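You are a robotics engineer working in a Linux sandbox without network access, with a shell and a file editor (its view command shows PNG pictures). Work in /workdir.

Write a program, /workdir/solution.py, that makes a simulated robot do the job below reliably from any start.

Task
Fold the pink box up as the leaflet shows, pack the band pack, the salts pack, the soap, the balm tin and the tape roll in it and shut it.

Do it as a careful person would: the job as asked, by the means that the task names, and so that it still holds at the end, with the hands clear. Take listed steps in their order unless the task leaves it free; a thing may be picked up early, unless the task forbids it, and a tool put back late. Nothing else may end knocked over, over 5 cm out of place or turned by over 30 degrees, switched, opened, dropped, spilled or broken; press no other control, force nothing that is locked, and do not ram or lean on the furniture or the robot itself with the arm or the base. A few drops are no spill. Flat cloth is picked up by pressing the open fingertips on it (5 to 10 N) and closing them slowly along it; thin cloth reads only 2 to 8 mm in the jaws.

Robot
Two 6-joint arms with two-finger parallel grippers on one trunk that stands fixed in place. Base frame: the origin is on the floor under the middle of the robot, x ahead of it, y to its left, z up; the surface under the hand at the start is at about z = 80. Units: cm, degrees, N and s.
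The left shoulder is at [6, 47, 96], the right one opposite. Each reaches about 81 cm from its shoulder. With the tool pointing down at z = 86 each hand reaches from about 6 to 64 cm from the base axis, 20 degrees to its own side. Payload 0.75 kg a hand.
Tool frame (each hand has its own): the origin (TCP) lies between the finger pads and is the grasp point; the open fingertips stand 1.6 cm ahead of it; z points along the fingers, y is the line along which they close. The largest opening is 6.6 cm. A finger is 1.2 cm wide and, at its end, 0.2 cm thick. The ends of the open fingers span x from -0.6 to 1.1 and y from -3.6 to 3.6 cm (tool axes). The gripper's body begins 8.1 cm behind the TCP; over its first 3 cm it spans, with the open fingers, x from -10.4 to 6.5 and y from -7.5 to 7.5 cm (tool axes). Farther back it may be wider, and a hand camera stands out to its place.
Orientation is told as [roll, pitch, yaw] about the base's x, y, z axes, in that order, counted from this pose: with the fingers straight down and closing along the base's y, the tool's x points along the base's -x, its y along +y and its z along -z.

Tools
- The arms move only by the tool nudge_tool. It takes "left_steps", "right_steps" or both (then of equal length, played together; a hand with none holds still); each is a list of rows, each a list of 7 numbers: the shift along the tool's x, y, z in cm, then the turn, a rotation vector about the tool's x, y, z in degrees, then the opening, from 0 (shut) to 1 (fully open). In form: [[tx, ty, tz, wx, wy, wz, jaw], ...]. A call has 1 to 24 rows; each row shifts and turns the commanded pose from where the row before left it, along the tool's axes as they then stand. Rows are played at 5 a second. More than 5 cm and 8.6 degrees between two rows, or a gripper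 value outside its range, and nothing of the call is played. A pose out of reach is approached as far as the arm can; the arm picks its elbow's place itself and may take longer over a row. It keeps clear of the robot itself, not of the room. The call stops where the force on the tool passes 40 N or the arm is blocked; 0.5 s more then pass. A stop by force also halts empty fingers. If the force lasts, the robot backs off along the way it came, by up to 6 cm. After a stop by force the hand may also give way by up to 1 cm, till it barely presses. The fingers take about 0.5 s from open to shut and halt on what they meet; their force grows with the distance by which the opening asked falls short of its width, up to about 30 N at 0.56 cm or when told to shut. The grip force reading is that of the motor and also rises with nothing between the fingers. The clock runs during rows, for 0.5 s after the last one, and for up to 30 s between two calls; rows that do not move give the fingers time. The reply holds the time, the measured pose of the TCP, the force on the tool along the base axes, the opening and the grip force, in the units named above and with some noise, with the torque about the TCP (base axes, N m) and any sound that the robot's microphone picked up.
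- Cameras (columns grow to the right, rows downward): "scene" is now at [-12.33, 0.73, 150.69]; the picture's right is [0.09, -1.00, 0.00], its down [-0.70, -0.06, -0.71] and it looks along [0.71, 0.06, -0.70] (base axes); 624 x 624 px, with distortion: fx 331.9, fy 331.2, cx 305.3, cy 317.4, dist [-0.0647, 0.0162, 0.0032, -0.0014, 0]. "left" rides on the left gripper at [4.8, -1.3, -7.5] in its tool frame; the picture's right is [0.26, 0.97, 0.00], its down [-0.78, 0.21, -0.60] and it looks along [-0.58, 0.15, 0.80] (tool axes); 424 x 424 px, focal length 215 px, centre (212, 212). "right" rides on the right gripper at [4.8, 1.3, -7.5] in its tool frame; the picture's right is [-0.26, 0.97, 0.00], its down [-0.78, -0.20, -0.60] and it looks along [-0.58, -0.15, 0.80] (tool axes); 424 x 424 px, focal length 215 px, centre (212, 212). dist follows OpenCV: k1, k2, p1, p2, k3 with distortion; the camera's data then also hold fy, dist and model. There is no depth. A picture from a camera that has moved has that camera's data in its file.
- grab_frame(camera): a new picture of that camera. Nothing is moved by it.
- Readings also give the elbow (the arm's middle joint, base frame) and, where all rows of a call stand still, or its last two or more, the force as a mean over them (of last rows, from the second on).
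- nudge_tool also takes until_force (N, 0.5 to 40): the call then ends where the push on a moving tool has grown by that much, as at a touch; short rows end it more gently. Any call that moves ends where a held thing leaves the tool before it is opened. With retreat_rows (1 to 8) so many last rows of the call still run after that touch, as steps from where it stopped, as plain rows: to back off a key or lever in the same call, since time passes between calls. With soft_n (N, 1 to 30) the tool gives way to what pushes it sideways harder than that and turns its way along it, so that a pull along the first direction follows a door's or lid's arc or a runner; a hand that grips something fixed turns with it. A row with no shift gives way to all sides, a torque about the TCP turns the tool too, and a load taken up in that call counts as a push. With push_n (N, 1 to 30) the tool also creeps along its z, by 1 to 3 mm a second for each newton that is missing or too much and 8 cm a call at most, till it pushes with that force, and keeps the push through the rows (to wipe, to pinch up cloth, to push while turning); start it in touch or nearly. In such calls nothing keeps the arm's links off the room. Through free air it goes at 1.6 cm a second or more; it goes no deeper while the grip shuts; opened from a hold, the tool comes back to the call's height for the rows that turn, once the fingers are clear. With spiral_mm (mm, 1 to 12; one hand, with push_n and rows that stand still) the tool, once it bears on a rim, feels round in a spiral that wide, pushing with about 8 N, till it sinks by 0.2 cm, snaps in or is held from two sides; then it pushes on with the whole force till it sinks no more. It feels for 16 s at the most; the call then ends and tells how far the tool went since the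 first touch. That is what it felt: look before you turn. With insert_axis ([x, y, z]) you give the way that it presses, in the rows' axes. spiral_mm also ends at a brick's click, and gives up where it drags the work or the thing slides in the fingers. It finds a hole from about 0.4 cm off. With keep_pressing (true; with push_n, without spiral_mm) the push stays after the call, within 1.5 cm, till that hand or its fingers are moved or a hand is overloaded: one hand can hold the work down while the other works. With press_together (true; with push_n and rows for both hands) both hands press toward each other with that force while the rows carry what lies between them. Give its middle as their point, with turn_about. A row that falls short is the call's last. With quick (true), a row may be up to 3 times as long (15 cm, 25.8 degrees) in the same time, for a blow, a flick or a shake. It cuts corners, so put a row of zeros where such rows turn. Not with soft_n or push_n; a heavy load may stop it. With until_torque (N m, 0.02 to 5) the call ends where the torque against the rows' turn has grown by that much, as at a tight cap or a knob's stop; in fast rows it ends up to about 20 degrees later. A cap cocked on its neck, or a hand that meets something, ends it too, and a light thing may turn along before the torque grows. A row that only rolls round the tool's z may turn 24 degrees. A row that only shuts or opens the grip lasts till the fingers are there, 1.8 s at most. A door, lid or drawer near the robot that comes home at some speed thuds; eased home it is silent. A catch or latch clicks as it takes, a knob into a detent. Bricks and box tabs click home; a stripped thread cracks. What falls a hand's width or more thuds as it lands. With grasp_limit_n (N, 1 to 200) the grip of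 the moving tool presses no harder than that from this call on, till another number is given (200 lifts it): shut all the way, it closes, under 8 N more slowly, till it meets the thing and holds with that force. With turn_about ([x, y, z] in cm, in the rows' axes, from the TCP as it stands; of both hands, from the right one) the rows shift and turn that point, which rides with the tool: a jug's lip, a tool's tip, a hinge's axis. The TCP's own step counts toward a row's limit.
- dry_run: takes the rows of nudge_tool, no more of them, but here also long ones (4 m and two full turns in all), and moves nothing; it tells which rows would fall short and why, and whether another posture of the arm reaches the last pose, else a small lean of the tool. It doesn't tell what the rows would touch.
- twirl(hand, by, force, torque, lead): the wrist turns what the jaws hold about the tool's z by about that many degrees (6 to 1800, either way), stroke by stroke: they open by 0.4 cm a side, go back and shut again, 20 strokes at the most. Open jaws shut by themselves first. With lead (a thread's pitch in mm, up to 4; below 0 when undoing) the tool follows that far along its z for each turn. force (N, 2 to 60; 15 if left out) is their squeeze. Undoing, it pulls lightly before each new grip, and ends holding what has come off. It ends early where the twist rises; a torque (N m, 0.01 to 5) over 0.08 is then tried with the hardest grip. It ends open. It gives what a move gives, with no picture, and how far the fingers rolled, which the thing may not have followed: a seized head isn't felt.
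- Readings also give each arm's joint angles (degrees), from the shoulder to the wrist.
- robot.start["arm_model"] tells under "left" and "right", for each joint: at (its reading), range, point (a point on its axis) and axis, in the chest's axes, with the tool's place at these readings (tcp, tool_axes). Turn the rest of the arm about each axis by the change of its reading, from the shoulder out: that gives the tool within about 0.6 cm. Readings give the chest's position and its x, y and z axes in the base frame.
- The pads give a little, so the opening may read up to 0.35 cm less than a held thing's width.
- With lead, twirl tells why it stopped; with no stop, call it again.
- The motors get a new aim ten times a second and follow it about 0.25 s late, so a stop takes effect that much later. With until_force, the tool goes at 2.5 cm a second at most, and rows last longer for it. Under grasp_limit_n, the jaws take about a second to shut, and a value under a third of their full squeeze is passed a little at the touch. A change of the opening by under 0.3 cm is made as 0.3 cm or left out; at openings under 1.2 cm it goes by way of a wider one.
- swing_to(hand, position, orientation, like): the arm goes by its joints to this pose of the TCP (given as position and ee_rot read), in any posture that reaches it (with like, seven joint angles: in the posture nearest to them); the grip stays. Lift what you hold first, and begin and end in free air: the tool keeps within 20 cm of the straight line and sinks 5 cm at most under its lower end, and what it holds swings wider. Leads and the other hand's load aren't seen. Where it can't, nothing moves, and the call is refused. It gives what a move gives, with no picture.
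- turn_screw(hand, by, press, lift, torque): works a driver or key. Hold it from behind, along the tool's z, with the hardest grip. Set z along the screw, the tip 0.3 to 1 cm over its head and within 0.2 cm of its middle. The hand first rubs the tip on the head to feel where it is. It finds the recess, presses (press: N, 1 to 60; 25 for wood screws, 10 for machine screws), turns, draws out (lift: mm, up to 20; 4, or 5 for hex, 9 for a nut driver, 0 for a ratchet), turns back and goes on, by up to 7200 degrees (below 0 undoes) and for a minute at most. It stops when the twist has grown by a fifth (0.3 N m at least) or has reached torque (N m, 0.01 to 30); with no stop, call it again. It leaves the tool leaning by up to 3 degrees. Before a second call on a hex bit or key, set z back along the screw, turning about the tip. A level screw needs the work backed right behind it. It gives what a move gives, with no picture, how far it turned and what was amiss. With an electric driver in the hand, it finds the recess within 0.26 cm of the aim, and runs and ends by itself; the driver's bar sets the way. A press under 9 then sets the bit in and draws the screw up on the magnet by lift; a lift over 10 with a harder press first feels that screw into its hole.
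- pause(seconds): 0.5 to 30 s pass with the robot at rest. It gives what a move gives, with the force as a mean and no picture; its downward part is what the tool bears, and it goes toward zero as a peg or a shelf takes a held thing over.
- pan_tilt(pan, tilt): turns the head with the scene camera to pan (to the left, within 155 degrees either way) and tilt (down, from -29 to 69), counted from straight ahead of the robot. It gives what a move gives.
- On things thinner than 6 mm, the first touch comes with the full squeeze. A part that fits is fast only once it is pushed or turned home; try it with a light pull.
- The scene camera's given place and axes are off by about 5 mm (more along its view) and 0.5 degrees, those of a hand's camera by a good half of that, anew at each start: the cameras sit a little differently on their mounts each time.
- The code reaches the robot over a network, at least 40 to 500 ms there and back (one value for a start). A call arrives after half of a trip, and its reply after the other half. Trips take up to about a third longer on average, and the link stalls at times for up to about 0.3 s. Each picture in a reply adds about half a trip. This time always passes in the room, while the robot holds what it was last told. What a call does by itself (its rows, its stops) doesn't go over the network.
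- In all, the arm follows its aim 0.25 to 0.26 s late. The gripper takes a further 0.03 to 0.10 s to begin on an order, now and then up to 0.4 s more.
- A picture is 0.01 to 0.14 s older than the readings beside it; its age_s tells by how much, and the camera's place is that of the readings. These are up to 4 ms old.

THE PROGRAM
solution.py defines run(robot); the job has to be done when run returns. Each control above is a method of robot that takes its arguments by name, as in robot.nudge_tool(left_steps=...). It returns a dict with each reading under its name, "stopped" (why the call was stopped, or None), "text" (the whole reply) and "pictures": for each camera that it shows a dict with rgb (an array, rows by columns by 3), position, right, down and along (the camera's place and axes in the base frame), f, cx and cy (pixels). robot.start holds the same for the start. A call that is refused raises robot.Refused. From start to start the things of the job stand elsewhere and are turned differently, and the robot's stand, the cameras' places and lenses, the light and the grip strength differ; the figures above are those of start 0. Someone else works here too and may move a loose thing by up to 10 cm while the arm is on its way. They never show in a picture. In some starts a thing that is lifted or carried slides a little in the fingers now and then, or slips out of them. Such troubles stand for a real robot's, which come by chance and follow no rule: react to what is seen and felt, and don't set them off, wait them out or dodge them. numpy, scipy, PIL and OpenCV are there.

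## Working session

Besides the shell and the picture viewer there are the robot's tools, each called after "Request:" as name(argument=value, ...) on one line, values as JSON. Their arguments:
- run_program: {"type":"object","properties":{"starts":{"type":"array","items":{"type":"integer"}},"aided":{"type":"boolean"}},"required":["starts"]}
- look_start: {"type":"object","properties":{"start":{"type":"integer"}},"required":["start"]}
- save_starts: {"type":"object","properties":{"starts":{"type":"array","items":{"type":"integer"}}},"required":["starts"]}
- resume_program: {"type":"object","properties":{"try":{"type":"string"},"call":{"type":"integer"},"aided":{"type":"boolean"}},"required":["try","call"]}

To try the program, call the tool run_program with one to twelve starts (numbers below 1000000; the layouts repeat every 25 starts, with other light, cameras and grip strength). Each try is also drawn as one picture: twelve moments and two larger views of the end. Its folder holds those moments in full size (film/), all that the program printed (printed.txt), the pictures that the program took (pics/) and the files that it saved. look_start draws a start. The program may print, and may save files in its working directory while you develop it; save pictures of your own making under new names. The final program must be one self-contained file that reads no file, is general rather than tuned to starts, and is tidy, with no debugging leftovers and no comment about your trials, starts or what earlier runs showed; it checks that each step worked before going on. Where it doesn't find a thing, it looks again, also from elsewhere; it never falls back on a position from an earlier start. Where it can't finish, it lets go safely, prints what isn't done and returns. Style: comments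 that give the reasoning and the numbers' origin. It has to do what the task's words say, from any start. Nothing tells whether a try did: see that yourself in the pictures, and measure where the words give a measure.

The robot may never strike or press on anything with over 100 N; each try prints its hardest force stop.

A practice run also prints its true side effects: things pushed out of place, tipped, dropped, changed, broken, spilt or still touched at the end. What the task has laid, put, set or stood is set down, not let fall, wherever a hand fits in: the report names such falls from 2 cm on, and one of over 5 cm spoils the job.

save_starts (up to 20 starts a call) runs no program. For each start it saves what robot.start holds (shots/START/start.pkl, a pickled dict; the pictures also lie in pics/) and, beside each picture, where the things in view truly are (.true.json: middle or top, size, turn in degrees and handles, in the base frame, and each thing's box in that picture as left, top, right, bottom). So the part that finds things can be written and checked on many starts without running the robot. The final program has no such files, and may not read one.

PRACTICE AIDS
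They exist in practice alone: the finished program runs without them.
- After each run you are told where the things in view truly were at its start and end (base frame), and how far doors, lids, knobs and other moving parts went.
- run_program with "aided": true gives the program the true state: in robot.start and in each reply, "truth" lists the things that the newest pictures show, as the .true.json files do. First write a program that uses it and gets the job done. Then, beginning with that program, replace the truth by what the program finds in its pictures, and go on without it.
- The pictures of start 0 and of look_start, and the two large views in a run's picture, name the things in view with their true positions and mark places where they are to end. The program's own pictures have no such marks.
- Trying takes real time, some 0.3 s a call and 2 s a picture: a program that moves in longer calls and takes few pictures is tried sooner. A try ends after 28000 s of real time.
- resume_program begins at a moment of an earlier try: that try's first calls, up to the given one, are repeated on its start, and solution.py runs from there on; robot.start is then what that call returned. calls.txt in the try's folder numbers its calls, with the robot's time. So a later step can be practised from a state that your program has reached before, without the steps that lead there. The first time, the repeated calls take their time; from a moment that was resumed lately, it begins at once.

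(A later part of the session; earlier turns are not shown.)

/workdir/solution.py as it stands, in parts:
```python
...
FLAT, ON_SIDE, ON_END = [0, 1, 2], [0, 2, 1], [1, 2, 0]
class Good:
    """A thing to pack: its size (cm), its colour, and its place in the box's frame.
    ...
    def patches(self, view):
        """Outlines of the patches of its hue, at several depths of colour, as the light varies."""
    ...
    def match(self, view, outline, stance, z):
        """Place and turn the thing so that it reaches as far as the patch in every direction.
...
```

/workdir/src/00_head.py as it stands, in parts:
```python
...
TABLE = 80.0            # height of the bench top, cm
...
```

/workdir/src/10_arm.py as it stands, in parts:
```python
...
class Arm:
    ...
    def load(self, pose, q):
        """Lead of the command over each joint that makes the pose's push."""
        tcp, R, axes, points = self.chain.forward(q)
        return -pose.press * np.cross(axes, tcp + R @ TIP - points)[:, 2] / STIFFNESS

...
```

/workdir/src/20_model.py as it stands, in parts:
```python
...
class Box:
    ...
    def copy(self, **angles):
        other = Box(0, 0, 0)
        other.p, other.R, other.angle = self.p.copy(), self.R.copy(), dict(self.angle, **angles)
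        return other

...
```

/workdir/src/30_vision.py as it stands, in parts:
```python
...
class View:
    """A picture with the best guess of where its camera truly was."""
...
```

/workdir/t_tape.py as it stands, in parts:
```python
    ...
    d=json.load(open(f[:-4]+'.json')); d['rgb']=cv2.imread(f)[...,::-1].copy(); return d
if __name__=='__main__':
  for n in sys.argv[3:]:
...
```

```bash
cd /workdir; sed -n 300,450p src/50_job.py; ls runs/109_start518/pics | awk -F_ '{print $1}' | uniq | tr '\n' ' ' | head -c 900; cat seq.py; ls runs/109_start518/
```

```text
            # The first sight is taken from where the whole box shows.
            facing = self.box.R @ turn(Z, 70) @ turn(Y, -15) @ DOWN
            right.travel(right.in_reach(Pose(self.box.at(-7, -16, 11), facing, OPEN), 2), TABLE + 11)
            self.look(right)
        right.travel(vee(wall, OPEN, 9.5, 2.6), TABLE + 8)
        self.look(right)
        right.move(vee(wall, 3.7, 6.5, 1.2))
        right.settle(0.2, 3)
        # The upper fingertip keeps the inner wall well above the ears: on them, it would drag them along.
        push = [vee(wall, 3.7, 4.7, 1.1), vee(wall, 3.7, 4.2, 0.5)] + [vee(a, 3.7, 4.2, 0) for a in np.linspace(wall, 90, 6)]
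        beyond = 0.0
        for _ in range(4):
            done = right.move(*push, speed=4, rest=2)
            # The inner wall lies about level, however far the front wall has come.
            wall = self.likeliest_front([dict(front=a, top=level - a, inner=0) for a in range(51, 97, 2)
                                         for level in (160, 170, 180)])["front"]
            self.trace("wall up %d" % wall, right)
            if wall > 86 or not done:
                break
            # The hand bends under the push, by up to a centimetre that its readings don't show.
            beyond += min(0.6, 3.5 * cos(wall))
            push = [vee(90, 3.7, 4.2, -beyond)]
        if wall < 76 or right.width > right.goal.gap + 0.7:
            raise Trouble("the front wall would not come up")
        for up, press in ((3.7, 0), (3.0, 3), (2.3, 3)):
            right.move(vee(90, 2.8, up, 0.1 - beyond + 0.4 * (not done), press), speed=2, rest=2)
        self.trace("half over", right)

    def pin_floor(self, x, y):
        arm = self.left
        arm.travel(Pose(self.box.at(x, y, 8), self.box.R @ DOWN, 3.0), CLEAR)
        for press in (PRESS + 3, PRESS, PRESS - 3):
            self.look(arm, self.at_stake("front"))
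            pin = Pose(self.box.at(x, y, CARD), self.box.R @ DOWN, 3.0, press)
            arm.move(pin.but(0.8 * Z, press=0))
            arm.settle(0.15, 2)
            if arm.move(*ramp(arm.goal, pin, 3)):
                return
            arm.move(pin.but(8 * Z, press=0))
        raise Trouble("the floor could not be pinned")

    def likeliest_front(self, guesses):
        """Which of some angles the front wall's creases are at, seen with the head alone."""
        scene, wall = self.view(), moved_by(["front"])
        self.box = fit([scene], self.box, slide=2, spin=4, reach=(10, 6, 3, 2, 2), only=~wall)
        return max(guesses, key=lambda angles: likeness([scene], self.box.copy(**angles), wall))

    def roll_inner(self):
        """Swing the inner wall down between the jaws, with the outer finger at the wall's top."""
        left, right = self.left, self.right

        def cage(touch, tilt, slack=0.0, press=0.0, squeeze=0.0):
            gap = (vec(CARD / 2, WALL + CARD / 2) - touch) @ heading(tilt) + slack
            return self.at_front(8.0).pose(*touch, tilt, gap, press, squeeze)

        def on_face(inner, reach):
            return front_profile(90, inner, reach)[2]

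        pin, left.clicks, right.clicks = left.goal, 0, 0
        left.move(*ramp(pin, pin.but(0.8 * Z, press=0), 2), pin.but(8.5 * Z, press=0))
        wide = cage(on_face(200, 3.1), 4, 2.2)
        left.move(wide.but(3.5 * Z))
        left.settle(0.15)
        straddles = left.move(wide, speed=6, grasp_limit_n=200)
        self.trace("straddled")
        # The fingertip passes the edge upright: on a tilted finger the edge would stick.
        foot, tilt = vec(-2.7, 0.45), 3
        if straddles:
            left.move(*ramp(wide, cage(on_face(204, 3.1), 4, 0.5), 3), cage(on_face(216, 3.2), 4, 0.3),
                      cage(on_face(230, 3.4), 4), cage(on_face(244, 3.6), 4), cage(foot, tilt, press=3), speed=2, rest=2)
        self.trace("240")
        if left.pose().tip[2] > TABLE + 2.1:
            raise Trouble("the inner wall would not come down")
        right.move(right.goal.but(self.box.R @ -Y * 0.5, press=0, gap=4.0))
        right.move(right.goal.but(-8 * right.goal.R[:, 2]))
        # From 247 degrees on the tabs scrape over the floor and have to lift the wall's top.
        # That takes a push at the very edge, slanting upward, and some seconds.
        for slant in (14, -4, 20, -10, 14):
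            left.move(cage(foot, tilt), cage(foot, slant), speed=3)     # a tight grip would tilt the box along
            tilt, pose = slant, cage(vec(-0.8, 0.5), slant, squeeze=0.7)
            left.move(pose.but(gap=max(pose.gap, 0.9)), rest=4)
            for _ in range(4 if slant > 0 else 1):
                self.trace("squeezed %d" % tilt)
                if left.width > left.goal.gap + 0.1:
                    left.wait(2.5)
            if left.width < left.goal.gap + 0.1:
                break
            foot[0] = (4.3 * sin(tilt) - left.width - 0.3) / cos(tilt)
        left.move(cage(vec(-0.8, 0.9), 0, squeeze=0.9), speed=3, rest=8)
        self.trace("upright")
        left.move(left.goal.but(gap=3.5, squeeze=0), rest=2)
        left.move(left.goal.but(7 * Z))
        left.grip(OPEN)
        right.travel(PARKED, 100)
        # Without a click the wall may stand on its tabs, or have sprung back.
        sprung = [dict(front=a, top=85, inner=15) for a in range(10, 75, 4)]
        angles = LOCKED if left.clicks + right.clicks else self.likeliest_front([LOCKED] + sprung)
        self.box.angle.update(angles)
        if angles is not LOCKED:
            raise Trouble("the front wall has sprung back")

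    def roll_front(self):
        if self.box.angle["inner"] < 60:
            if self.box.angle["front"] < 30:
                self.fold("front", 38, 88)
            self.raise_front()
            self.roll_inner()
        self.click_tabs()
        self.box.angle.update(LOCKED)
        self.locked = True

    def at_front(self, x, side=1):
        return Section(self.box.at(x, FRONT_Y), self.box.R @ -Y, side)

    def click_tabs(self):
        """Press the double wall's top down, which drives the tabs through their slots."""
        arm = self.left
        for attempt in range(3):
            if attempt:
                # The tabs stand on the floor beside the slots: squeeze the wall's foot again.
                foot = self.at_front(6 if attempt == 2 else -6).pose(-0.8, 1.0, 0, 1.0)
                wide = foot.but(self.box.R @ Y * 0.8, gap=5.5)
                arm.travel(wide, TABLE + 8)
                arm.move(foot.but(squeeze=1.0), foot.but(-0.4 * Z, squeeze=1.0), speed=2, rest=8, grasp_limit_n=200)
                self.trace("tab")
                arm.move(foot.but(gap=4.0), rest=2)
                arm.move(arm.goal.but(7 * Z), arm.goal.but(7 * Z, gap=OPEN))

            def on_top(z, press=0.0):
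                return Pose(self.box.at(0, FRONT_Y + 0.4, WALL + CARD + z), self.box.R @ turn(Z, 90) @ DOWN, OPEN, press)

            arm.travel(on_top(4), TABLE + 8)
            self.look(arm, {"front": (30, 95)})
            if self.box.angle["front"] < 80:
                self.box.angle.update(top=85, inner=15)
                break
            arm.move(on_top(0.7))
            arm.settle(0.15, 2)
            arm.move(*ramp(arm.goal, on_top(0, PRESS), 4), rest=10)
            self.trace("top pressed")
            arm.move(*ramp(arm.goal, on_top(0.7), 2), on_top(4))
            if self.left.clicks + self.right.clicks:
                return
        raise Trouble("the front wall did not lock")

    def drag(self, x, y, yaw):
        """Slide the blank, with both fingertips pressed on its floor."""
        arm = self.left
        arm.travel(Pose(self.box.at(0, 0, 7), self.box.R @ DOWN, OPEN), TABLE + 7)
        self.look(arm)
        start = Pose(self.box.at(0, 0, CARD), self.box.R @ DOWN, OPEN, 8)
000 005 008 009 011 012 024 025 035 036 050 051 065 066 070 071 081 082 084 085 095 096 110 111 122 123 131 132 141 142 144 145 154 155 157 158 167 168 170 171 178 179 181 182 191 192 202 203 209 210 212 213 215 216 225 226 229 230 236 237 239 240 250 251 260 261 270 271 280 281 292 293 301 302 304 305 307 308 315 316 318 319 321 322 331 332 339 340 348 349 351 352 356 357 360 361 368 369 371 372 381 382 384 385 390 426 431 432 434 435 443 444 451 452 454 455 460 461 463 464 467 495 500 501 512 513 524 525 532 533 540 541 544 546 549 550 551 552 589 599 600 607 608 610 611 618 619 621 622 629 630 632 633 638 640 643 644 645 646 688 698 699 706 707 709 710 715 716 718 719 723 725 727 763 773 774 781 782 784 785 790 791 793 794 798 800 802 842 847 848 850 851 859 860 867 868 870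 871 878 879 881 882 888 889 891 892 898 900 902 905 906 907 908 942 948 import sys,cv2,numpy as np,glob,json
# seq.py run n1 n2 ... : pictures by number, scenes cropped round the box
r=sys.argv[1]; ims=[]
for n in sys.argv[2:]:
    f=glob.glob('runs/%s/pics/%03d_*.png'%(r,int(n)))[0]; im=cv2.imread(f)
    if 'scene' in f: im=cv2.resize(im[250:462,60:272],None,fx=2,fy=2,interpolation=cv2.INTER_CUBIC)
    cv2.putText(im,n,(3,14),0,.5,(0,255,255),1); ims.append(cv2.resize(im,(380,380),interpolation=cv2.INTER_AREA))
k=min(4,len(ims))
while len(ims)%k: ims.append(ims[0]*0)
cv2.imwrite('m.png',np.vstack([np.hstack(ims[i:i+k]) for i in range(0,len(ims),k)]))
calls.txt
film
film.png
jam_525.png
jam_618.png
jam_877.png
log.pkl
moves.pkl
pics
printed.txt
sheet.png
solution.py
state_ears+.pkl
state_ears-.pkl
state_front.pkl
state_inner.pkl
state_side+.pkl
state_side-.pkl
```

```bash
cd /workdir; for r in runs/109_* runs/096_* runs/092_*; do echo $r | cut -c6-; grep -m1 " 240 err" $r/printed.txt | cut -c1-130; grep -m1 "squeezed" $r/printed.txt | cut -c1-130; done | sed 's/frontE[-+]=[0-9]*//g'
```

```text
109_start501
   240 err [-0.2 -0.3  0. ] w3.0/3.1 gf 3.6 F [ 4 -3 10] [39.9, 22.7]  side+=91 top=99 inner=57 front=90
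   squeezed 14 err [ 0.2 -0.2  0.6] w1.9/2.0 gf 18.2 F [-4  3  6] [40.1, 22.0] side+=91 inner=103 front=91 top=70 
109_start504
   240 err [-0.1 -0.2 -0.1] w3.0/3.1 gf 2.3 F [ 1 -2  8] [40.5, 23.6] inner=59 front=89 top=98 backE+=73
   squeezed 14 err [0.  0.1 0.1] w1.5/2.0 gf 11.2 F [-8  8  4] [40.4, 23.4] inner=101 front=90 backE+=73
109_start512
   240 err [ 0.1  0.5 -0.2] w3.2/3.1 gf 2.3 F [ 4 -1 21] [39.9, 22.4] side+=91 inner=56 front=90 top=99
   squeezed 14 err [ 0.1  0.  -0.1] w1.4/2.0 gf 20.8 F [-9  7  8] [40.0, 21.8] front=90 inner=110 side+=91 top=70
109_start513
   240 err [-0.1 -0.2  0.4] w3.1/3.1 gf 2.7 F [ 5 -4 10] [40.3, 23.6] inner=54 front=90 top=99 side-=90
   squeezed 14 err [ 0.5 -0.1  0.9] w2.2/2.0 gf 24.1 F [-8  6  8] [40.5, 22.5] inner=95 front=91 top=73 side-=90 back=3
109_start514
   240 err [-0.  -0.2  0.2] w3.0/3.1 gf 3.2 F [ 4 -3  9] [39.5, 22.0]  inner=57 front=90 top=99 side-=91
   squeezed 14 err [-0.  -0.1  0.1] w1.5/2.0 gf 7.0 F [-10   8   2] [39.4, 21.9] inner=99 front=90 top=81  side-=91
109_start515
   240 err [ 0.1 -0.  -0. ] w3.0/3.1 gf 2.2 F [-6  4  7] [39.6, 26.7]  side+=91 front=90 top=98 inner=58 side-=91 backE+
   squeezed 14 err [ 0.2 -0.4  0.4] w1.5/2.0 gf 14.0 F [-3  0  6] [39.7, 26.2] side+=91 inner=106 front=90 top=74  side-
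109_start516
   240 err [-0.  -0.   0.3] w3.0/3.1 gf 3.4 F [1 0 8] [39.2, 22.0]  front=90 top=99 inner=56
   squeezed 14 err [0.4 0.3 0.7] w3.1/2.0 gf 24.5 F [-4  4  7] [39.5, 21.1] inner=69 front=91 top=90  back=3
109_start517
   240 err [ 0.  -0.1  0.4] w3.1/3.1 gf 2.7 F [0 0 7] [40.0, 22.2] side+=91 inner=55 front=90 top=99
   squeezed 14 err [0.5 0.5 0.9] w2.9/2.0 gf 32.6 F [-11  12  11] [39.9, 21.1] side+=91 inner=66 front=91 top=92 back=3
109_start518
   240 err [-0.   0.1  0. ] w3.0/3.1 gf 0.0 F [-4  3  6] [39.9, 23.0]  inner=56 front=90 top=98
   squeezed 14 err [0.3 0.4 0.8] w3.8/2.0 gf 32.3 F [-9  7  8] [40.2, 21.7] inner=61 front=90  top=84 back=2
109_start519
   240 err [-0.2  0.   0.3] w3.1/3.1 gf 3.2 F [ 2 -2  9] [39.8, 22.6]  side+=90 inner=56 front=90 top=99
   squeezed 14 err [ 0.1 -0.   0.5] w1.3/2.0 gf 33.3 F [-5  2 11] [40.0, 22.4] front=90 inner=105 side+=90 
109_start520
   240 err [-0.2 -0.1  0. ] w3.2/3.1 gf 6.7 F [-4  2  8] [39.5, 26.2]  inner=55 front=90 top=98
   squeezed 14 err [0.3 0.1 0.5] w2.2/2.0 gf 20.0 F [-7  2  8] [39.8, 25.7] inner=96 front=91 top=73 
109_start521
   240 err [-0.1 -0.1  0. ] w3.1/3.1 gf 2.4 F [0 0 9] [39.6, 22.9]  inner=55 front=90 top=99 side-=92
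   squeezed 14 err [0.2 0.  0.2] w1.5/2.0 gf 7.9 F [0 2 5] [39.8, 22.9] front=90 inner=100 top=80  side-=92
096_start401
   240 err [-0.1 -0.2  0.1] w3.1/3.1 gf 2.8 F [ 5 -4 10] [39.1, 22.7]  front=89 top=98 side+=91 inner=57
   squeezed 14 err [0.2 0.  0.6] w2.0/2.0 gf 18.7 F [-9  6  6] [39.2, 22.3] side+=91 inner=97 front=91 top=72  back=3
096_start402
   240 err [-0.1 -0.4  0.6] w3.0/3.1 gf 3.1 F [ 3 -3 10] [40.2, 22.6]  side+=91 inner=55 front=90 top=99
   squeezed 14 err [-0.1 -0.3  0.7] w2.2/2.0 gf 22.2 F [-2  2  8] [40.3, 22.0] side+=91 inner=96 front=91 top=73  back=2
096_start403
   240 err [-0.2 -0.  -0.2] w3.2/3.1 gf 6.3 F [-13   5   4] [40.3, 27.1]  side+=91 inner=55 front=90 top=98 side-=91 bac
   squeezed 14 err [-0.1 -0.3  0.1] w1.4/2.0 gf 15.4 F [-6  2  5] [40.3, 26.6] front=90 inner=107 top=73 side+=90  side-
096_start405
   240 err [ 0.  -0.3  0.7] w2.9/3.1 gf 3.3 F [ 5 -4  9] [39.5, 21.6]  side+=91 inner=55 front=90 top=99
   squeezed 14 err [0.1 0.  0.9] w1.9/2.0 gf 16.7 F [-7  6  4] [39.5, 21.2] side+=91 inner=102 front=91  back=3
096_start408
096_start411
   240 err [ 0.1 -0.3  0.2] w3.0/3.1 gf 3.1 F [ 2 -2  8] [39.9, 22.2]  top=98 inner=59 front=89
   squeezed 14 err [-0.1 -0.1  0.1] w1.5/2.0 gf 8.2 F [-10   7   4] [39.8, 22.2] front=90 inner=99 
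096_start412
096_start416
   240 err [-0. -0.  0.] w3.1/3.1 gf 2.4 F [ 3 -1  8] [39.9, 22.4]  inner=56 front=90 top=99
   squeezed 14 err [ 0.1 -0.2  0.4] w1.5/2.0 gf 9.4 F [ 4 -2 14] [39.9, 22.0] inner=93 front=90 top=88 
096_start419
   240 err [-0.1 -0.1 -0. ] w3.0/3.1 gf 2.5 F [ 1 -1  8] [39.9, 22.8]  inner=60 front=89 top=98
   squeezed 14 err [ 0.2 -0.2  0.6] w1.9/2.0 gf 16.5 F [-7  6  4] [39.9, 21.9] inner=103 front=91 top=70 
096_start420
   240 err [-0.2 -0.5  0.2] w2.7/3.1 gf 19.9 F [ 3 -4 14] [40.2, 25.8]  side+=90 inner=62 front=89 top=97
   squeezed 14 err [ 0.2 -0.2  0.4] w1.8/2.0 gf 14.2 F [-9  5  7] [40.4, 25.5] inner=107 front=90 side+=90 top=69  backE
096_start422
   240 err [ 0.  -0.3  0.3] w3.0/3.1 gf 3.0 F [ 2 -1  8] [39.4, 21.4]  top=99 inner=56 front=90
   squeezed 14 err [0.5 0.3 0.7] w3.0/2.0 gf 29.2 F [-9  8  8] [39.6, 20.9] inner=68 front=91 top=91 
096_start424
   240 err [-0.2 -0.1 -0.2] w3.0/3.1 gf 3.2 F [-1 -1  9] [39.4, 22.4]  inner=59 front=89 top=98 side-=90
   squeezed 14 err [-0.1  0.  -0. ] w1.4/2.0 gf 25.3 F [-9  6  6] [39.6, 22.3] front=90 inner=110 top=70  side-=90
092_start111
   240 err [-0.2  0.1 -0.2] w3.2/3.1 gf 6.1 F [-4  3  5] [39.5, 22.3] side+=92 inner=55 front=90 top=99
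   squeezed 14 err [ 0.4 -0.   0.5] w2.0/2.0 gf 17.9 F [-4  3  5] [40.0, 21.7] inner=102 front=91 top=70
092_start203
   240 err [-0.  0. -0.] w3.1/3.1 gf 2.5 F [ 4 -2 10] [39.9, 27.9] inner=57 front=90 top=97
   squeezed 14 err [ 0.3 -0.1  0.5] w2.0/2.0 gf 17.8 F [-9  4  5] [40.0, 27.3] inner=103 front=91 top=70
092_start204
   240 err [-0.1 -0.2 -0. ] w3.1/3.1 gf 2.1 F [-1  2 16] [39.8, 22.3]  side+=90 inner=56 front=90 top=99
   squeezed 14 err [ 0.4 -0.   0.1] w1.7/2.0 gf 13.7 F [ 3  0 10] [40.0, 22.0] side+=90 front=90 inner=108 top=69 
092_start205
   240 err [-0.2 -0.1  0.1] w3.1/3.1 gf 3.4 F [0 1 4] [40.3, 23.3]  side+=91 inner=55 front=90 top=99
   squeezed 14 err [ 0.1 -0.   0.8] w2.0/2.0 gf 22.4 F [-10   7   6] [40.2, 22.5] side+=90 inner=94 front=91  top=74 bac
092_start206
   240 err [ 0.1 -0.3 -0.1] w2.9/3.1 gf 3.1 F [ 3 -3  8] [39.1, 21.9]  side+=91 front=89 top=98 inner=59
   squeezed 14 err [0.1 0.1 0.3] w2.0/2.0 gf 17.4 F [-7  5  7] [38.9, 21.8] side+=90 inner=103 front=91 top=70 
092_start207
   240 err [ 0.   0.3 -0. ] w3.1/3.1 gf 2.1 F [ 2 -1 15] [39.6, 25.2] top=19 inner=131 front=90
   squeezed 14 err [0.5 0.2 0.4] w3.7/2.0 gf 29.7 F [-12   9  10] [39.9, 23.5] front=90 inner=127 top=8
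092_start208
   240 err [-0.1 -0.1 -0.1] w3.1/3.1 gf 2.5 F [ 7 -5 14] [39.6, 23.0] inner=57 front=90 top=98
   squeezed 14 err [0.4 0.  0.6] w2.0/2.0 gf 19.9 F [-9  8 11] [39.6, 22.2] inner=101 front=91 top=70
092_start209
   240 err [-0.2 -0.  -0. ] w3.0/3.1 gf 5.9 F [-5  3 11] [39.4, 22.6]  inner=58 front=89 top=98
   squeezed 14 err [0.6 0.6 0.8] w3.1/2.0 gf 31.1 F [-10   9  10] [40.0, 21.9] inner=64 front=91 top=94 
092_start213
   240 err [-0.1 -0.1 -0.2] w3.0/3.1 gf 3.4 F [ 3 -1 10] [40.1, 23.6]  side+=90 inner=57 front=90 top=98
   squeezed 14 err [0.4 0.6 0.3] w3.1/2.0 gf 28.5 F [-6  7 11] [40.3, 22.9] side+=90 inner=68 front=91 top=91 
092_start214
   240 err [ 0.  -0.2  0.4] w3.0/3.1 gf 2.8 F [ 4 -4  9] [39.2, 21.8]  top=99 inner=56 front=90 side-=90
   squeezed 14 err [0.4 0.  0.5] w2.0/2.0 gf 18.0 F [-9  6  5] [39.4, 21.2] inner=101 front=91 top=70  side-=90
092_start218
   240 err [-0.2 -0.2 -0. ] w3.0/3.1 gf 3.2 F [0 1 7] [39.7, 22.5]  inner=58 front=90 top=99
   squeezed 14 err [-0.  -0.2  0.3] w1.9/2.0 gf 17.8 F [-5  4  6] [39.7, 21.9] inner=104 front=91 top=70 
092_start221
   240 err [ 0.  -0.2  0.2] w3.0/3.1 gf 3.2 F [0 1 7] [39.8, 21.9]  inner=56 front=90 top=99
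   squeezed 14 err [ 0.3 -0.2  0.6] w2.1/2.0 gf 19.4 F [-7  4  6] [39.9, 21.2] inner=98 front=91 top=72 
```

```bash
cd /workdir; sed -n '366,392p' runs/109_start518/calls.txt | tr '\n' ';'; python3 - <<'E'
import pickle,numpy as np
np.set_printoptions(precision=2,suppress=True,linewidth=200)
for m in pickle.load(open('runs/109_start518/moves.pkl','rb')):
    if 368<m['n']<396: print(m['n'],m['arm'],m['by'],m['k'],m['err'],m['F'],m['adrift'],np.degrees(m['qc']-m['q']))
E
cat runs/109_start513/pics/*.json >/dev/null; ls runs/109_start513/pics | wc -l; python3 - <<'E'
import glob
print(' '.join(f.split('/')[-1][:-4] for f in sorted(glob.glob('/workdir/runs/109_start513/pics/7[0-9][0-9]_*.png'))))
E
```

```text
366 659.2 s nudge_tool;367 661.0 s nudge_tool;368 662.4 s nudge_tool;369 664.2 s nudge_tool;370 666.4 s nudge_tool;371 667.1 s nudge_tool;372 668.0 s nudge_tool;373 668.8 s nudge_tool;374 669.9 s nudge_tool;375 672.6 s nudge_tool;376 673.5 s nudge_tool;377 676.6 s nudge_tool;378 677.9 s nudge_tool;379 679.2 s nudge_tool;380 681.3 s nudge_tool;381 682.9 s nudge_tool;382 685.9 s pause;383 689.0 s pause;384 692.1 s pause;385 695.1 s pause;386 697.5 s nudge_tool;387 699.1 s nudge_tool;388 702.1 s pause;389 704.9 s nudge_tool;390 706.5 s nudge_tool;391 710.0 s nudge_tool;392 711.2 s nudge_tool;369 left roll_inner {} [ 0.22  0.28 -0.03] [-0.1, -0.4, -5.6] False [ 0.09 -1.05 -0.54 -0.46  0.61 -0.02]
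370 left roll_inner {} [-0.28  0.17 -0.23] [-10.5, 6.8, -1.8] False [-0.06  1.23 -1.24 -0.27  0.52 -0.2 ]
371 left settle {} [-0.12  0.14 -0.25] [-11.3, 8.5, -1.2] False [ 0.08  0.87 -0.61 -0.45  0.26 -0.26]
372 left settle {} [-0.04 -0.08  0.36] [-0.5, -1.0, -5.7] False [-0.2  -1.7  -0.5  -0.11 -0.34 -0.4 ]
373 left settle {} [ 0.04 -0.   -0.16] [2.8, -1.5, 4.5] False [ 0.13  0.71  0.6  -0.55 -0.2  -0.43]
374 left roll_inner {'speed': 6, 'grasp_limit_n': 200} [-0.18 -0.06 -0.04] [2.7, -1.1, 3.8] False [ 0.01  0.98  0.13 -0.11  0.01 -0.45]
376 right fell_short {} [-0.05 -0.09 -0.33] [8.7, 15.2, -3.4] True [ 0.3  -1.37  0.4   0.11  0.17 -0.23]
377 left move {'speed': 2} [-0.05  0.11  0.04] [-3.6, 3.0, 6.4] True [-0.08  1.35  0.4   0.09 -0.03 -0.01]
377 left roll_inner {'speed': 2, 'rest': 2} [-0.05  0.11  0.04] [-3.6, 3.0, 6.4] True [-0.08  1.35  0.4   0.09 -0.03 -0.01]
378 right roll_inner {} [-0.14  0.18  0.43] [8.9, 16.2, -4.3] True [-0.3  -1.65  0.09  0.07  0.11 -0.23]
379 right roll_inner {} [-0.07  0.26  0.53] [6.3, 13.2, -2.5] True [-0.17 -1.56  0.58 -0.25  0.36  0.09]
380 left roll_inner {'speed': 3} [0.11 0.14 0.59] [10.9, -6.5, 0.3] True [-0.14 -0.77  0.15  0.35 -0.08 -0.11]
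381 left roll_inner {'rest': 4} [0.31 0.36 0.77] [-8.8, 7.4, 8.3] True [ 0.48  1.73 -0.66  0.52  0.19  0.06]
386 left roll_inner {'speed': 3} [ 0.09 -0.04  0.41] [-11.9, 8.0, 2.4] True [ 0.04  1.08 -0.25 -0.28  0.08 -0.27]
387 left roll_inner {'rest': 4} [0.16 0.14 0.3 ] [-11.8, 9.5, 0.6] True [ 0.18  0.81 -0.    0.46 -0.22 -0.33]
389 left roll_inner {'speed': 3} [-0.08  0.13  0.11] [12.2, -7.0, -1.5] True [-0.16 -1.31  0.31  0.12 -0.34 -0.09]
390 left roll_inner {'rest': 4} [0.65 0.25 0.99] [-9.6, 7.3, 9.8] True [ 0.54  1.84 -0.44 -0.06  0.03  0.2 ]
391 left roll_inner {'speed': 3, 'rest': 8} [0.54 0.06 0.92] [-7.7, 7.3, 5.2] True [ 0.31  1.55 -0.1  -0.    0.35 -0.07]
392 left roll_inner {'rest': 2} [-0.03  0.01 -0.06] [0.1, -0.4, 2.3] True [ 0.14  0.72  0.55 -0.07 -0.25 -0.1 ]
393 left roll_inner {} [-0.04  0.2   0.19] [-0.5, 0.5, -5.4] True [ 0.1  -1.32 -1.13 -0.12  0.65 -0.13]
394 left grip {} [-0.12  0.08  0.09] [-12.2, 10.4, -1.7] True [ 0.04  1.02 -0.79  0.13  0.33 -0.14]
395 right travel {'speed': 22.0, 'carrying': False} [ 0.06 -0.19  0.28] [-1.7, -0.3, -5.5] True [-0.01 -1.2  -1.14 -0.45  0.63  0.41]
706
706_left 708_left 724_scene 725_left 736_scene 737_left 738_left 740_scene 742_left 744_left 747_left 749_left 752_right 754_right 758_right 760_right 764_scene 765_left 772_scene 773_left 775_scene 777_left 779_left 782_left 784_left 787_right 789_right 793_right 795_right
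```

```bash
cd /workdir; for r in 109_start516 109_start517 096_start422 092_start209 092_start213 109_start513; do echo $r; grep "squeezed" runs/$r/printed.txt | cut -c1-130 | uniq; done | sed 's/frontE[-+]=[0-9]*//g'; python3 seq.py 109_start513 736 747 749 752 754 706 708 725
```

```text
109_start516
   squeezed 14 err [0.4 0.3 0.7] w3.1/2.0 gf 24.5 F [-4  4  7] [39.5, 21.1] inner=69 front=91 top=90  back=3
   squeezed 14 err [-0.  -0.3  0.4] w1.4/2.0 gf 8.5 F [-9  6  4] [39.2, 21.6] inner=100 front=90 top=80 
109_start517
   squeezed 14 err [0.5 0.5 0.9] w2.9/2.0 gf 32.6 F [-11  12  11] [39.9, 21.1] side+=91 inner=66 front=91 top=92 back=3
   squeezed 14 err [ 0.2 -0.2  0.6] w1.3/2.0 gf 13.9 F [-3  2  5] [39.7, 21.4] side+=91 front=90 inner=102 back=2
096_start422
   squeezed 14 err [0.5 0.3 0.7] w3.0/2.0 gf 29.2 F [-9  8  8] [39.6, 20.9] inner=68 front=91 top=91 
   squeezed 14 err [ 0.1 -0.3  0.6] w1.5/2.0 gf 7.6 F [-1  2  8] [39.4, 21.2] inner=98 front=90 
092_start209
   squeezed 14 err [0.6 0.6 0.8] w3.1/2.0 gf 31.1 F [-10   9  10] [40.0, 21.9] inner=64 front=91 top=94 
   squeezed 14 err [ 0.3 -0.1  0.3] w1.5/2.0 gf 6.3 F [-6  4  4] [39.8, 22.4] inner=100 front=90 
092_start213
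   squeezed 14 err [0.4 0.6 0.3] w3.1/2.0 gf 28.5 F [-6  7 11] [40.3, 22.9] side+=90 inner=68 front=91 top=91 
   squeezed 14 err [0.4 0.5 0.3] w3.0/2.0 gf 28.2 F [-9  8 10] [40.3, 22.9] side+=90 inner=69 front=91 top=90 
   squeezed 14 err [ 0.  -0.1 -0.1] w1.5/2.0 gf 8.1 F [-3  2  6] [40.1, 23.4] side+=90 front=90 inner=101 top=80 
109_start513
   squeezed 14 err [ 0.5 -0.1  0.9] w2.2/2.0 gf 24.1 F [-8  6  8] [40.5, 22.5] inner=95 front=91 top=73 side-=90 back=3
   squeezed 14 err [ 0.4 -0.4  0.6] w1.3/2.0 gf 33.1 F [-4  2  8] [40.4, 22.9] inner=97 front=90 top=83 side-=90 back=2
```

View /workdir/m.png

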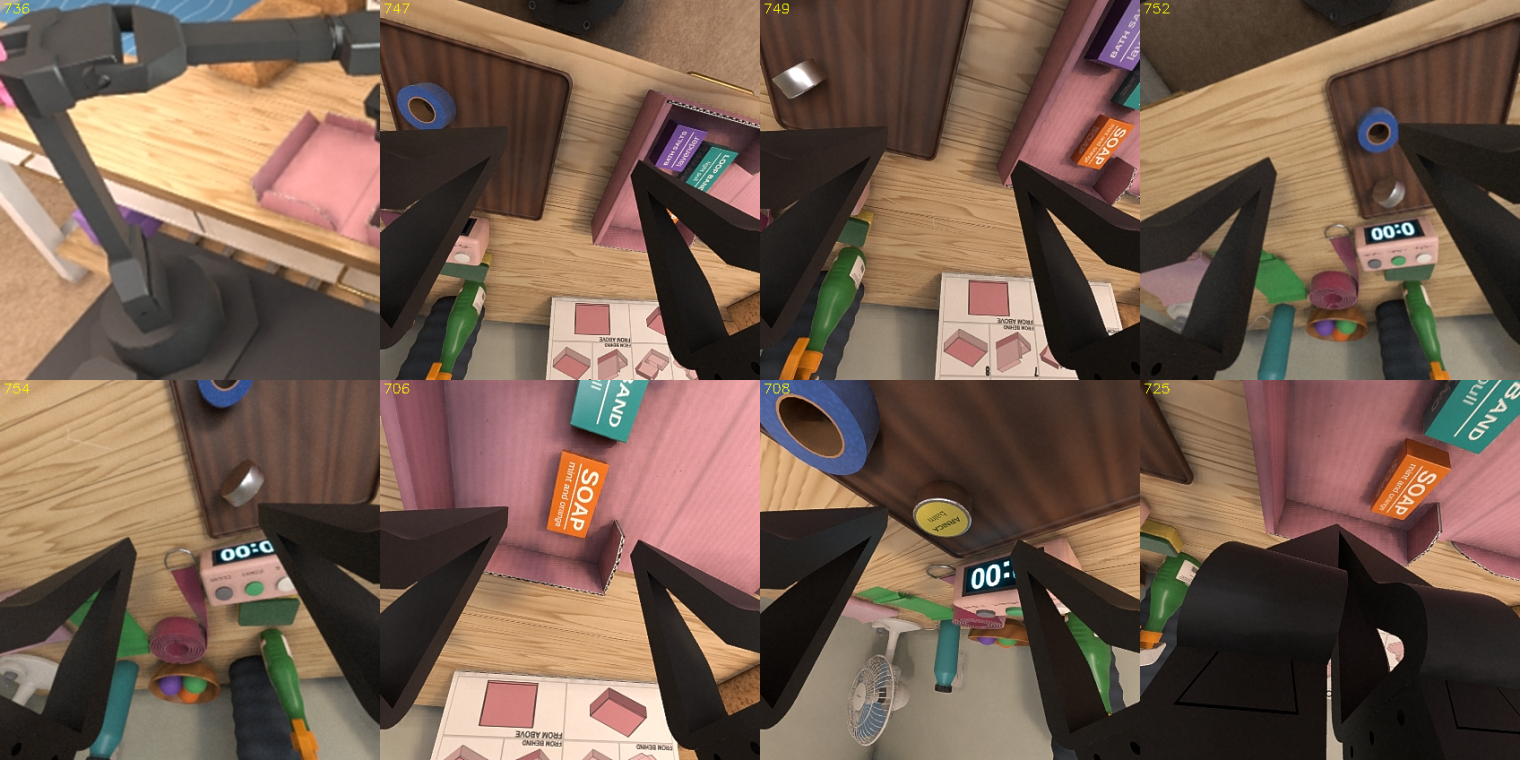

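```bash
cd /workdir; cat > t513.py <<'E'
import glob,json,cv2,numpy as np
exec(''.join(open(f).read() for f in sorted(glob.glob('src/[0-3]*.py'))))
np.set_printoptions(precision=2,suppress=True,linewidth=200)
def load(f):
    d=json.load(open(f[:-4]+'.json')); d['rgb']=cv2.imread(f)[...,::-1]; v=View(d); v.arm='scene' not in f; return v
if __name__=='__main__':
  ims=[]
  for n in (738,742,744,747,749,752,754,758,760):
    f=glob.glob('runs/109_start513/pics/%d_*.png'%n)[0]; v=load(f)
    g=Good('t',(4.4,4.4,1.9),None,(0,0)); im=v.rgb[...,::-1].copy()
    for o in g.patches(v):
        m,p,y=g.match(v,o,ON_SIDE,TABLE+.3)
        cv2.polylines(im,[o.astype(np.int32)],True,(0,255,0) if m<.5 else (255,0,0))
        if m<.5: print(n,'%.2f'%m,p,'%.0f'%y)
    ims.append(im)
  cv2.imwrite('m.png',np.vstack([np.hstack(ims[3:6]),np.hstack(ims[6:9])]))
E
sed -n '/^class View/,/^class /p' src/30_vision.py | head -70; cat runs/109_start513/pics/749_left.json; python3 t513.py
```

```text
class View:
    """A picture with the best guess of where its camera truly was."""

    def __init__(self, picture, arm=None):
        self.arm, self.rgb = arm, np.asarray(picture["rgb"])
        self.f = vec(picture["f"], picture.get("fy", picture["f"]))
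        self.centre = vec(picture["cx"], picture["cy"]) - 0.5
        self.dist = np.array(picture.get("dist", np.zeros(5)), float)
        self.p = np.array(picture["position"], float)
        self.R = orthonormal(np.array([picture[k] for k in ("right", "down", "along")]).T)
        self.pivot = self.p
        if arm:
            pose = arm.pose()
            self.pivot = pose.tip - pose.R @ TIP
            self.p = self.pivot + pose.R @ ((self.p - arm.read_p) @ arm.read_R + arm.mount)
            self.R = pose.R @ arm.read_R.T @ self.R
        self.given = self.p, self.R
        # Logarithms make the contrasts independent of exposure and colour cast.
        log = np.log(cv2.GaussianBlur(self.rgb.astype(np.float32), (0, 0), 0.8) + 12)
        self.log = log
        self.light = log.mean(2)
        self.pink = log[..., 0] + log[..., 2] - 2 * log[..., 1]
        # Overexposure washes colours out: the card's red lies 0.28 above its green only where white leaves room for that.
        self.pink *= 0.28 / np.clip(math.log(255 + 12) - log[..., 1], 0.1, 0.28)
        # The robot is nearly black: broad dark patches may hide anything.
        bright = np.percentile(self.rgb.max(2), 90)
        dark = (cv2.blur(self.rgb.max(2), (3, 3)) < 0.42 * bright) & (self.pink < 0.22)
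        self.dark = cv2.morphologyEx(dark.astype(np.uint8), cv2.MORPH_OPEN, disc(3))
        self.hidden = cv2.dilate(self.dark, disc(4))
        if arm:
            for s in (-1, 1):
                tip = pose.tip + pose.R @ vec(0, s * pose.gap / 2, -0.2)
                cv2.circle(self.hidden, tuple(int(v) for v in self.project(tip)), 16, 1, -1)

    def depth(self, points):
        return (points - self.p) @ self.R[:, 2]

    def project(self, points):
        c = (points - self.p) @ self.R
        xy = np.clip(c[..., :2] / np.maximum(c[..., 2:], 1e-3), -2, 2)
        if self.dist.any():
            k1, k2, p1, p2, k3 = self.dist
            x, y = xy[..., 0], xy[..., 1]
            r2 = x * x + y * y
            k = 1 + r2 * (k1 + r2 * (k2 + r2 * k3))
            xy = np.stack([x * k + 2 * p1 * x * y + p2 * (r2 + 2 * x * x),
                           y * k + 2 * p2 * x * y + p1 * (r2 + 2 * y * y)], -1)
        return xy * self.f + self.centre

    def rays(self, uv):
        K = np.array([[self.f[0], 0, self.centre[0]], [0, self.f[1], self.centre[1]], [0, 0, 1]])
        xy = cv2.undistortPoints(np.array(uv, float).reshape(-1, 1, 2), K, self.dist)[:, 0]
        return np.c_[xy, np.ones(len(xy))] @ self.R.T

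    def inside(self, uv, margin=3):
        return ((uv > margin) & (uv < vec(*self.light.shape[::-1]) - 1 - margin)).all(-1)

    def shift(self, spin, move):
        """Correct the camera's pose by a turn about its pivot and a shift."""
        R = rot(spin)
        self.p, self.R = self.pivot + move + R @ (self.p - self.pivot), R @ self.R
        self.pivot = self.pivot + move

    def correction(self):
        """Turn and shift of the camera since the picture was taken."""
        p, R = self.given
        spin = self.R @ R.T
        return rotvec(spin), self.p - p - (np.eye(3) - spin.T) @ (self.p - self.pivot)

    def from_above(self, image, xs, ys, z):
{"position": [38.9, 3.75, 104.79], "right": [-0.2946, 0.9549, 0.0367], "down": [0.7389, 0.2033, 0.6424], "along": [0.606, 0.2163, -0.7655], "f": 215.0, "cx": 212.0, "cy": 212.0, "age_s": 0.036}738 0.44 [30.91 42.98 80.11] 80
738 0.48 [30.15 19.31 80.15] -73
747 0.32 [34.87 21.51 80.29] 6
749 0.41 [47.47 -9.32 79.76] -45
749 0.48 [34.2  20.35 80.04] 62
749 0.44 [47.53 -9.28 79.79] -42
752 0.25 [46.37 -9.89 80.17] -23
752 0.39 [46.47 -9.77 79.89] -20
752 0.46 [46.73 -9.72 79.91] -16
754 0.26 [64.94  5.49 80.26] 24
754 0.24 [ 45.2  -10.14  80.12] -36
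754 0.27 [64.94  5.49 80.26] 24
754 0.31 [ 45.68 -10.29  79.74] -43
754 0.44 [ 37.65 -14.95  79.86] -14
754 0.24 [65.54  5.8  80.06] 21
754 0.40 [ 45.79 -10.26  79.75] -39
754 0.25 [65.55  5.8  80.06] 20
754 0.46 [ 45.92 -10.24  79.8 ] -34
758 0.43 [ 60.68 -13.45  80.71] 12
758 0.41 [53.35 -8.08 80.55] 6
758 0.28 [ 60.9  -13.32  80.57] 19
758 0.41 [53.35 -8.08 80.55] 6
758 0.35 [ 62.77 -12.62  79.83] 19
758 0.41 [53.35 -8.08 80.55] 6
758 0.41 [53.35 -8.08 80.55] 6
758 0.41 [53.35 -8.08 80.55] 6
760 0.32 [ 49.6  -13.18  80.57] 83
```

View /workdir/m.png

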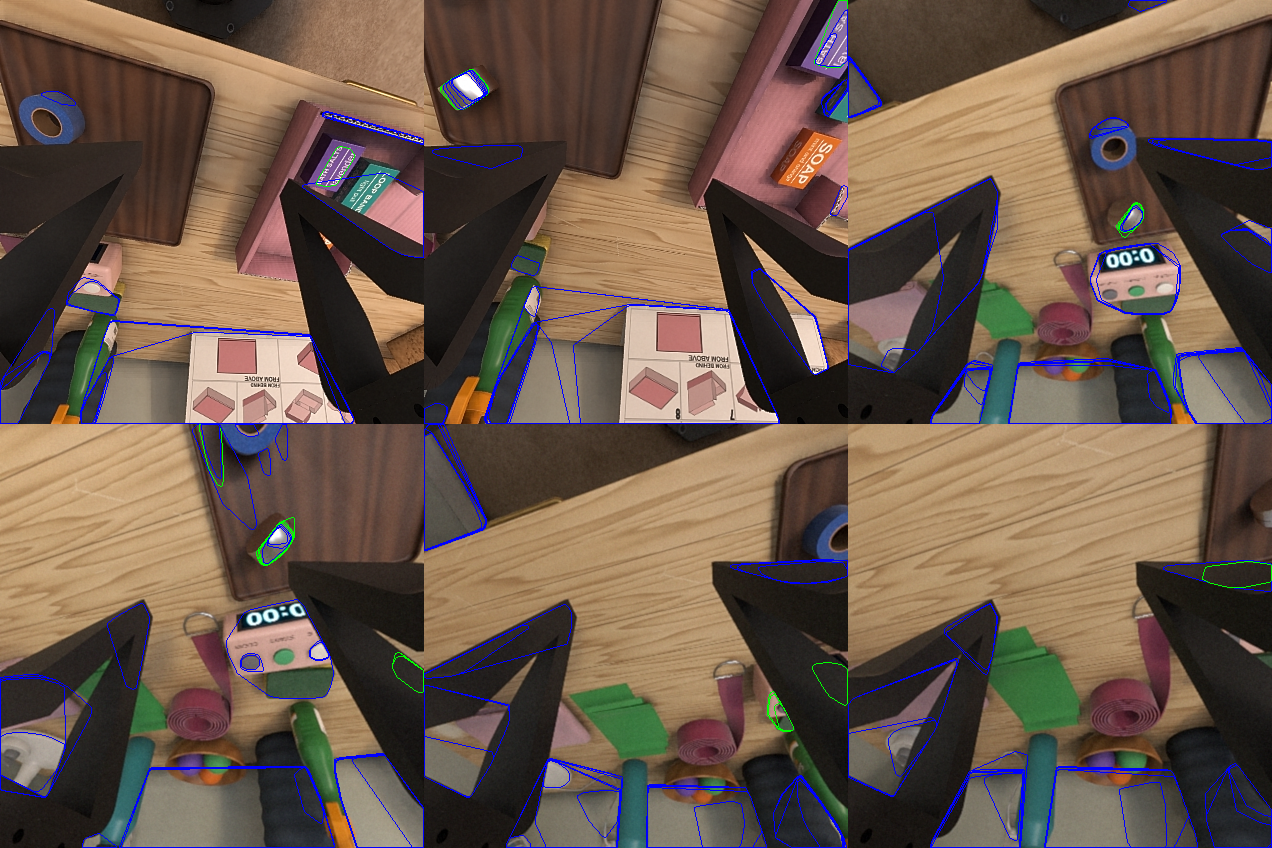

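```bash
cd /workdir; grep -n "balm tin.*EDGE\|found False balm" runs/*/printed.txt | cut -c1-130 | head -20; cat > t513b.py <<'E'
from t513 import *
import sys
class Rim(Good):
    def corners(self, stance):
        points = super().corners(stance)
        return points[points[:, 2] > 3.6]
ims=[]
for a in sys.argv[2:]:
    f=glob.glob('runs/%s/pics/%03d_*.png'%(sys.argv[1],int(a)))[0]; v=load(f)
    g=Rim('t',(4.4,4.4,1.9),None,(0,0)); im=v.rgb[...,::-1].copy(); val=v.rgb.max(2)
    for o in g.patches(v):
        m,p,y=g.match(v,o,ON_SIDE,TABLE+.3)
        ins=cv2.fillConvexPoly(np.zeros(val.shape,np.uint8),o.astype(np.int32),1)>0
        if m<.3: print(a,'%.2f'%m,p,'%.0f'%y,'%.2f'%(np.percentile(val[ins],90)/np.percentile(val,90))); cv2.polylines(im,[o.astype(np.int32)],True,(0,255,0))
    ims.append(im)
while len(ims)%4: ims.append(ims[0]*0)
cv2.imwrite('m.png',np.vstack([np.hstack(ims[i:i+4]) for i in range(0,len(ims),4)]))
E
python3 t513b.py 109_start513 738 742 744 747 749 752 754 758 760
```

```text
runs/092_start208/printed.txt:220:   found balm tin [ 59.27 -10.5   79.96] -92 m0.34 side -146 lean 25 EDGE err [-0.2  0.1 -0.6] w
749 0.12 [46.4  -7.91 80.53] -50 1.31
749 0.09 [46.4  -7.93 80.46] -49 1.31
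749 0.26 [34.72 19.44 80.33] 53 1.13
749 0.07 [46.49 -8.01 80.26] -49 1.31
749 0.14 [46.55 -8.1  79.98] -47 1.31
752 0.28 [ 33.88 -11.39  80.23] 73 0.73
752 0.23 [44.78 -9.93 80.52] -31 0.84
752 0.18 [44.93 -9.9  80.42] -26 0.85
752 0.17 [45.11 -9.88 80.29] -24 0.86
752 0.19 [45.28 -9.8  80.15] -17 0.89
754 0.17 [ 59.61 -14.22  80.3 ] 84 0.98
754 0.14 [ 44.95 -10.35  80.48] -47 1.00
754 0.28 [ 37.54 -14.52  80.3 ] -3 0.44
754 0.25 [ 59.78 -14.46  80.06] -7 0.62
754 0.22 [58.77 -6.04 80.03] 19 1.13
754 0.13 [ 45.04 -10.32  80.29] -46 1.04
754 0.15 [ 45.07 -10.4   80.26] -54 1.09
754 0.20 [ 45.1  -10.47  80.11] -55 1.16
```

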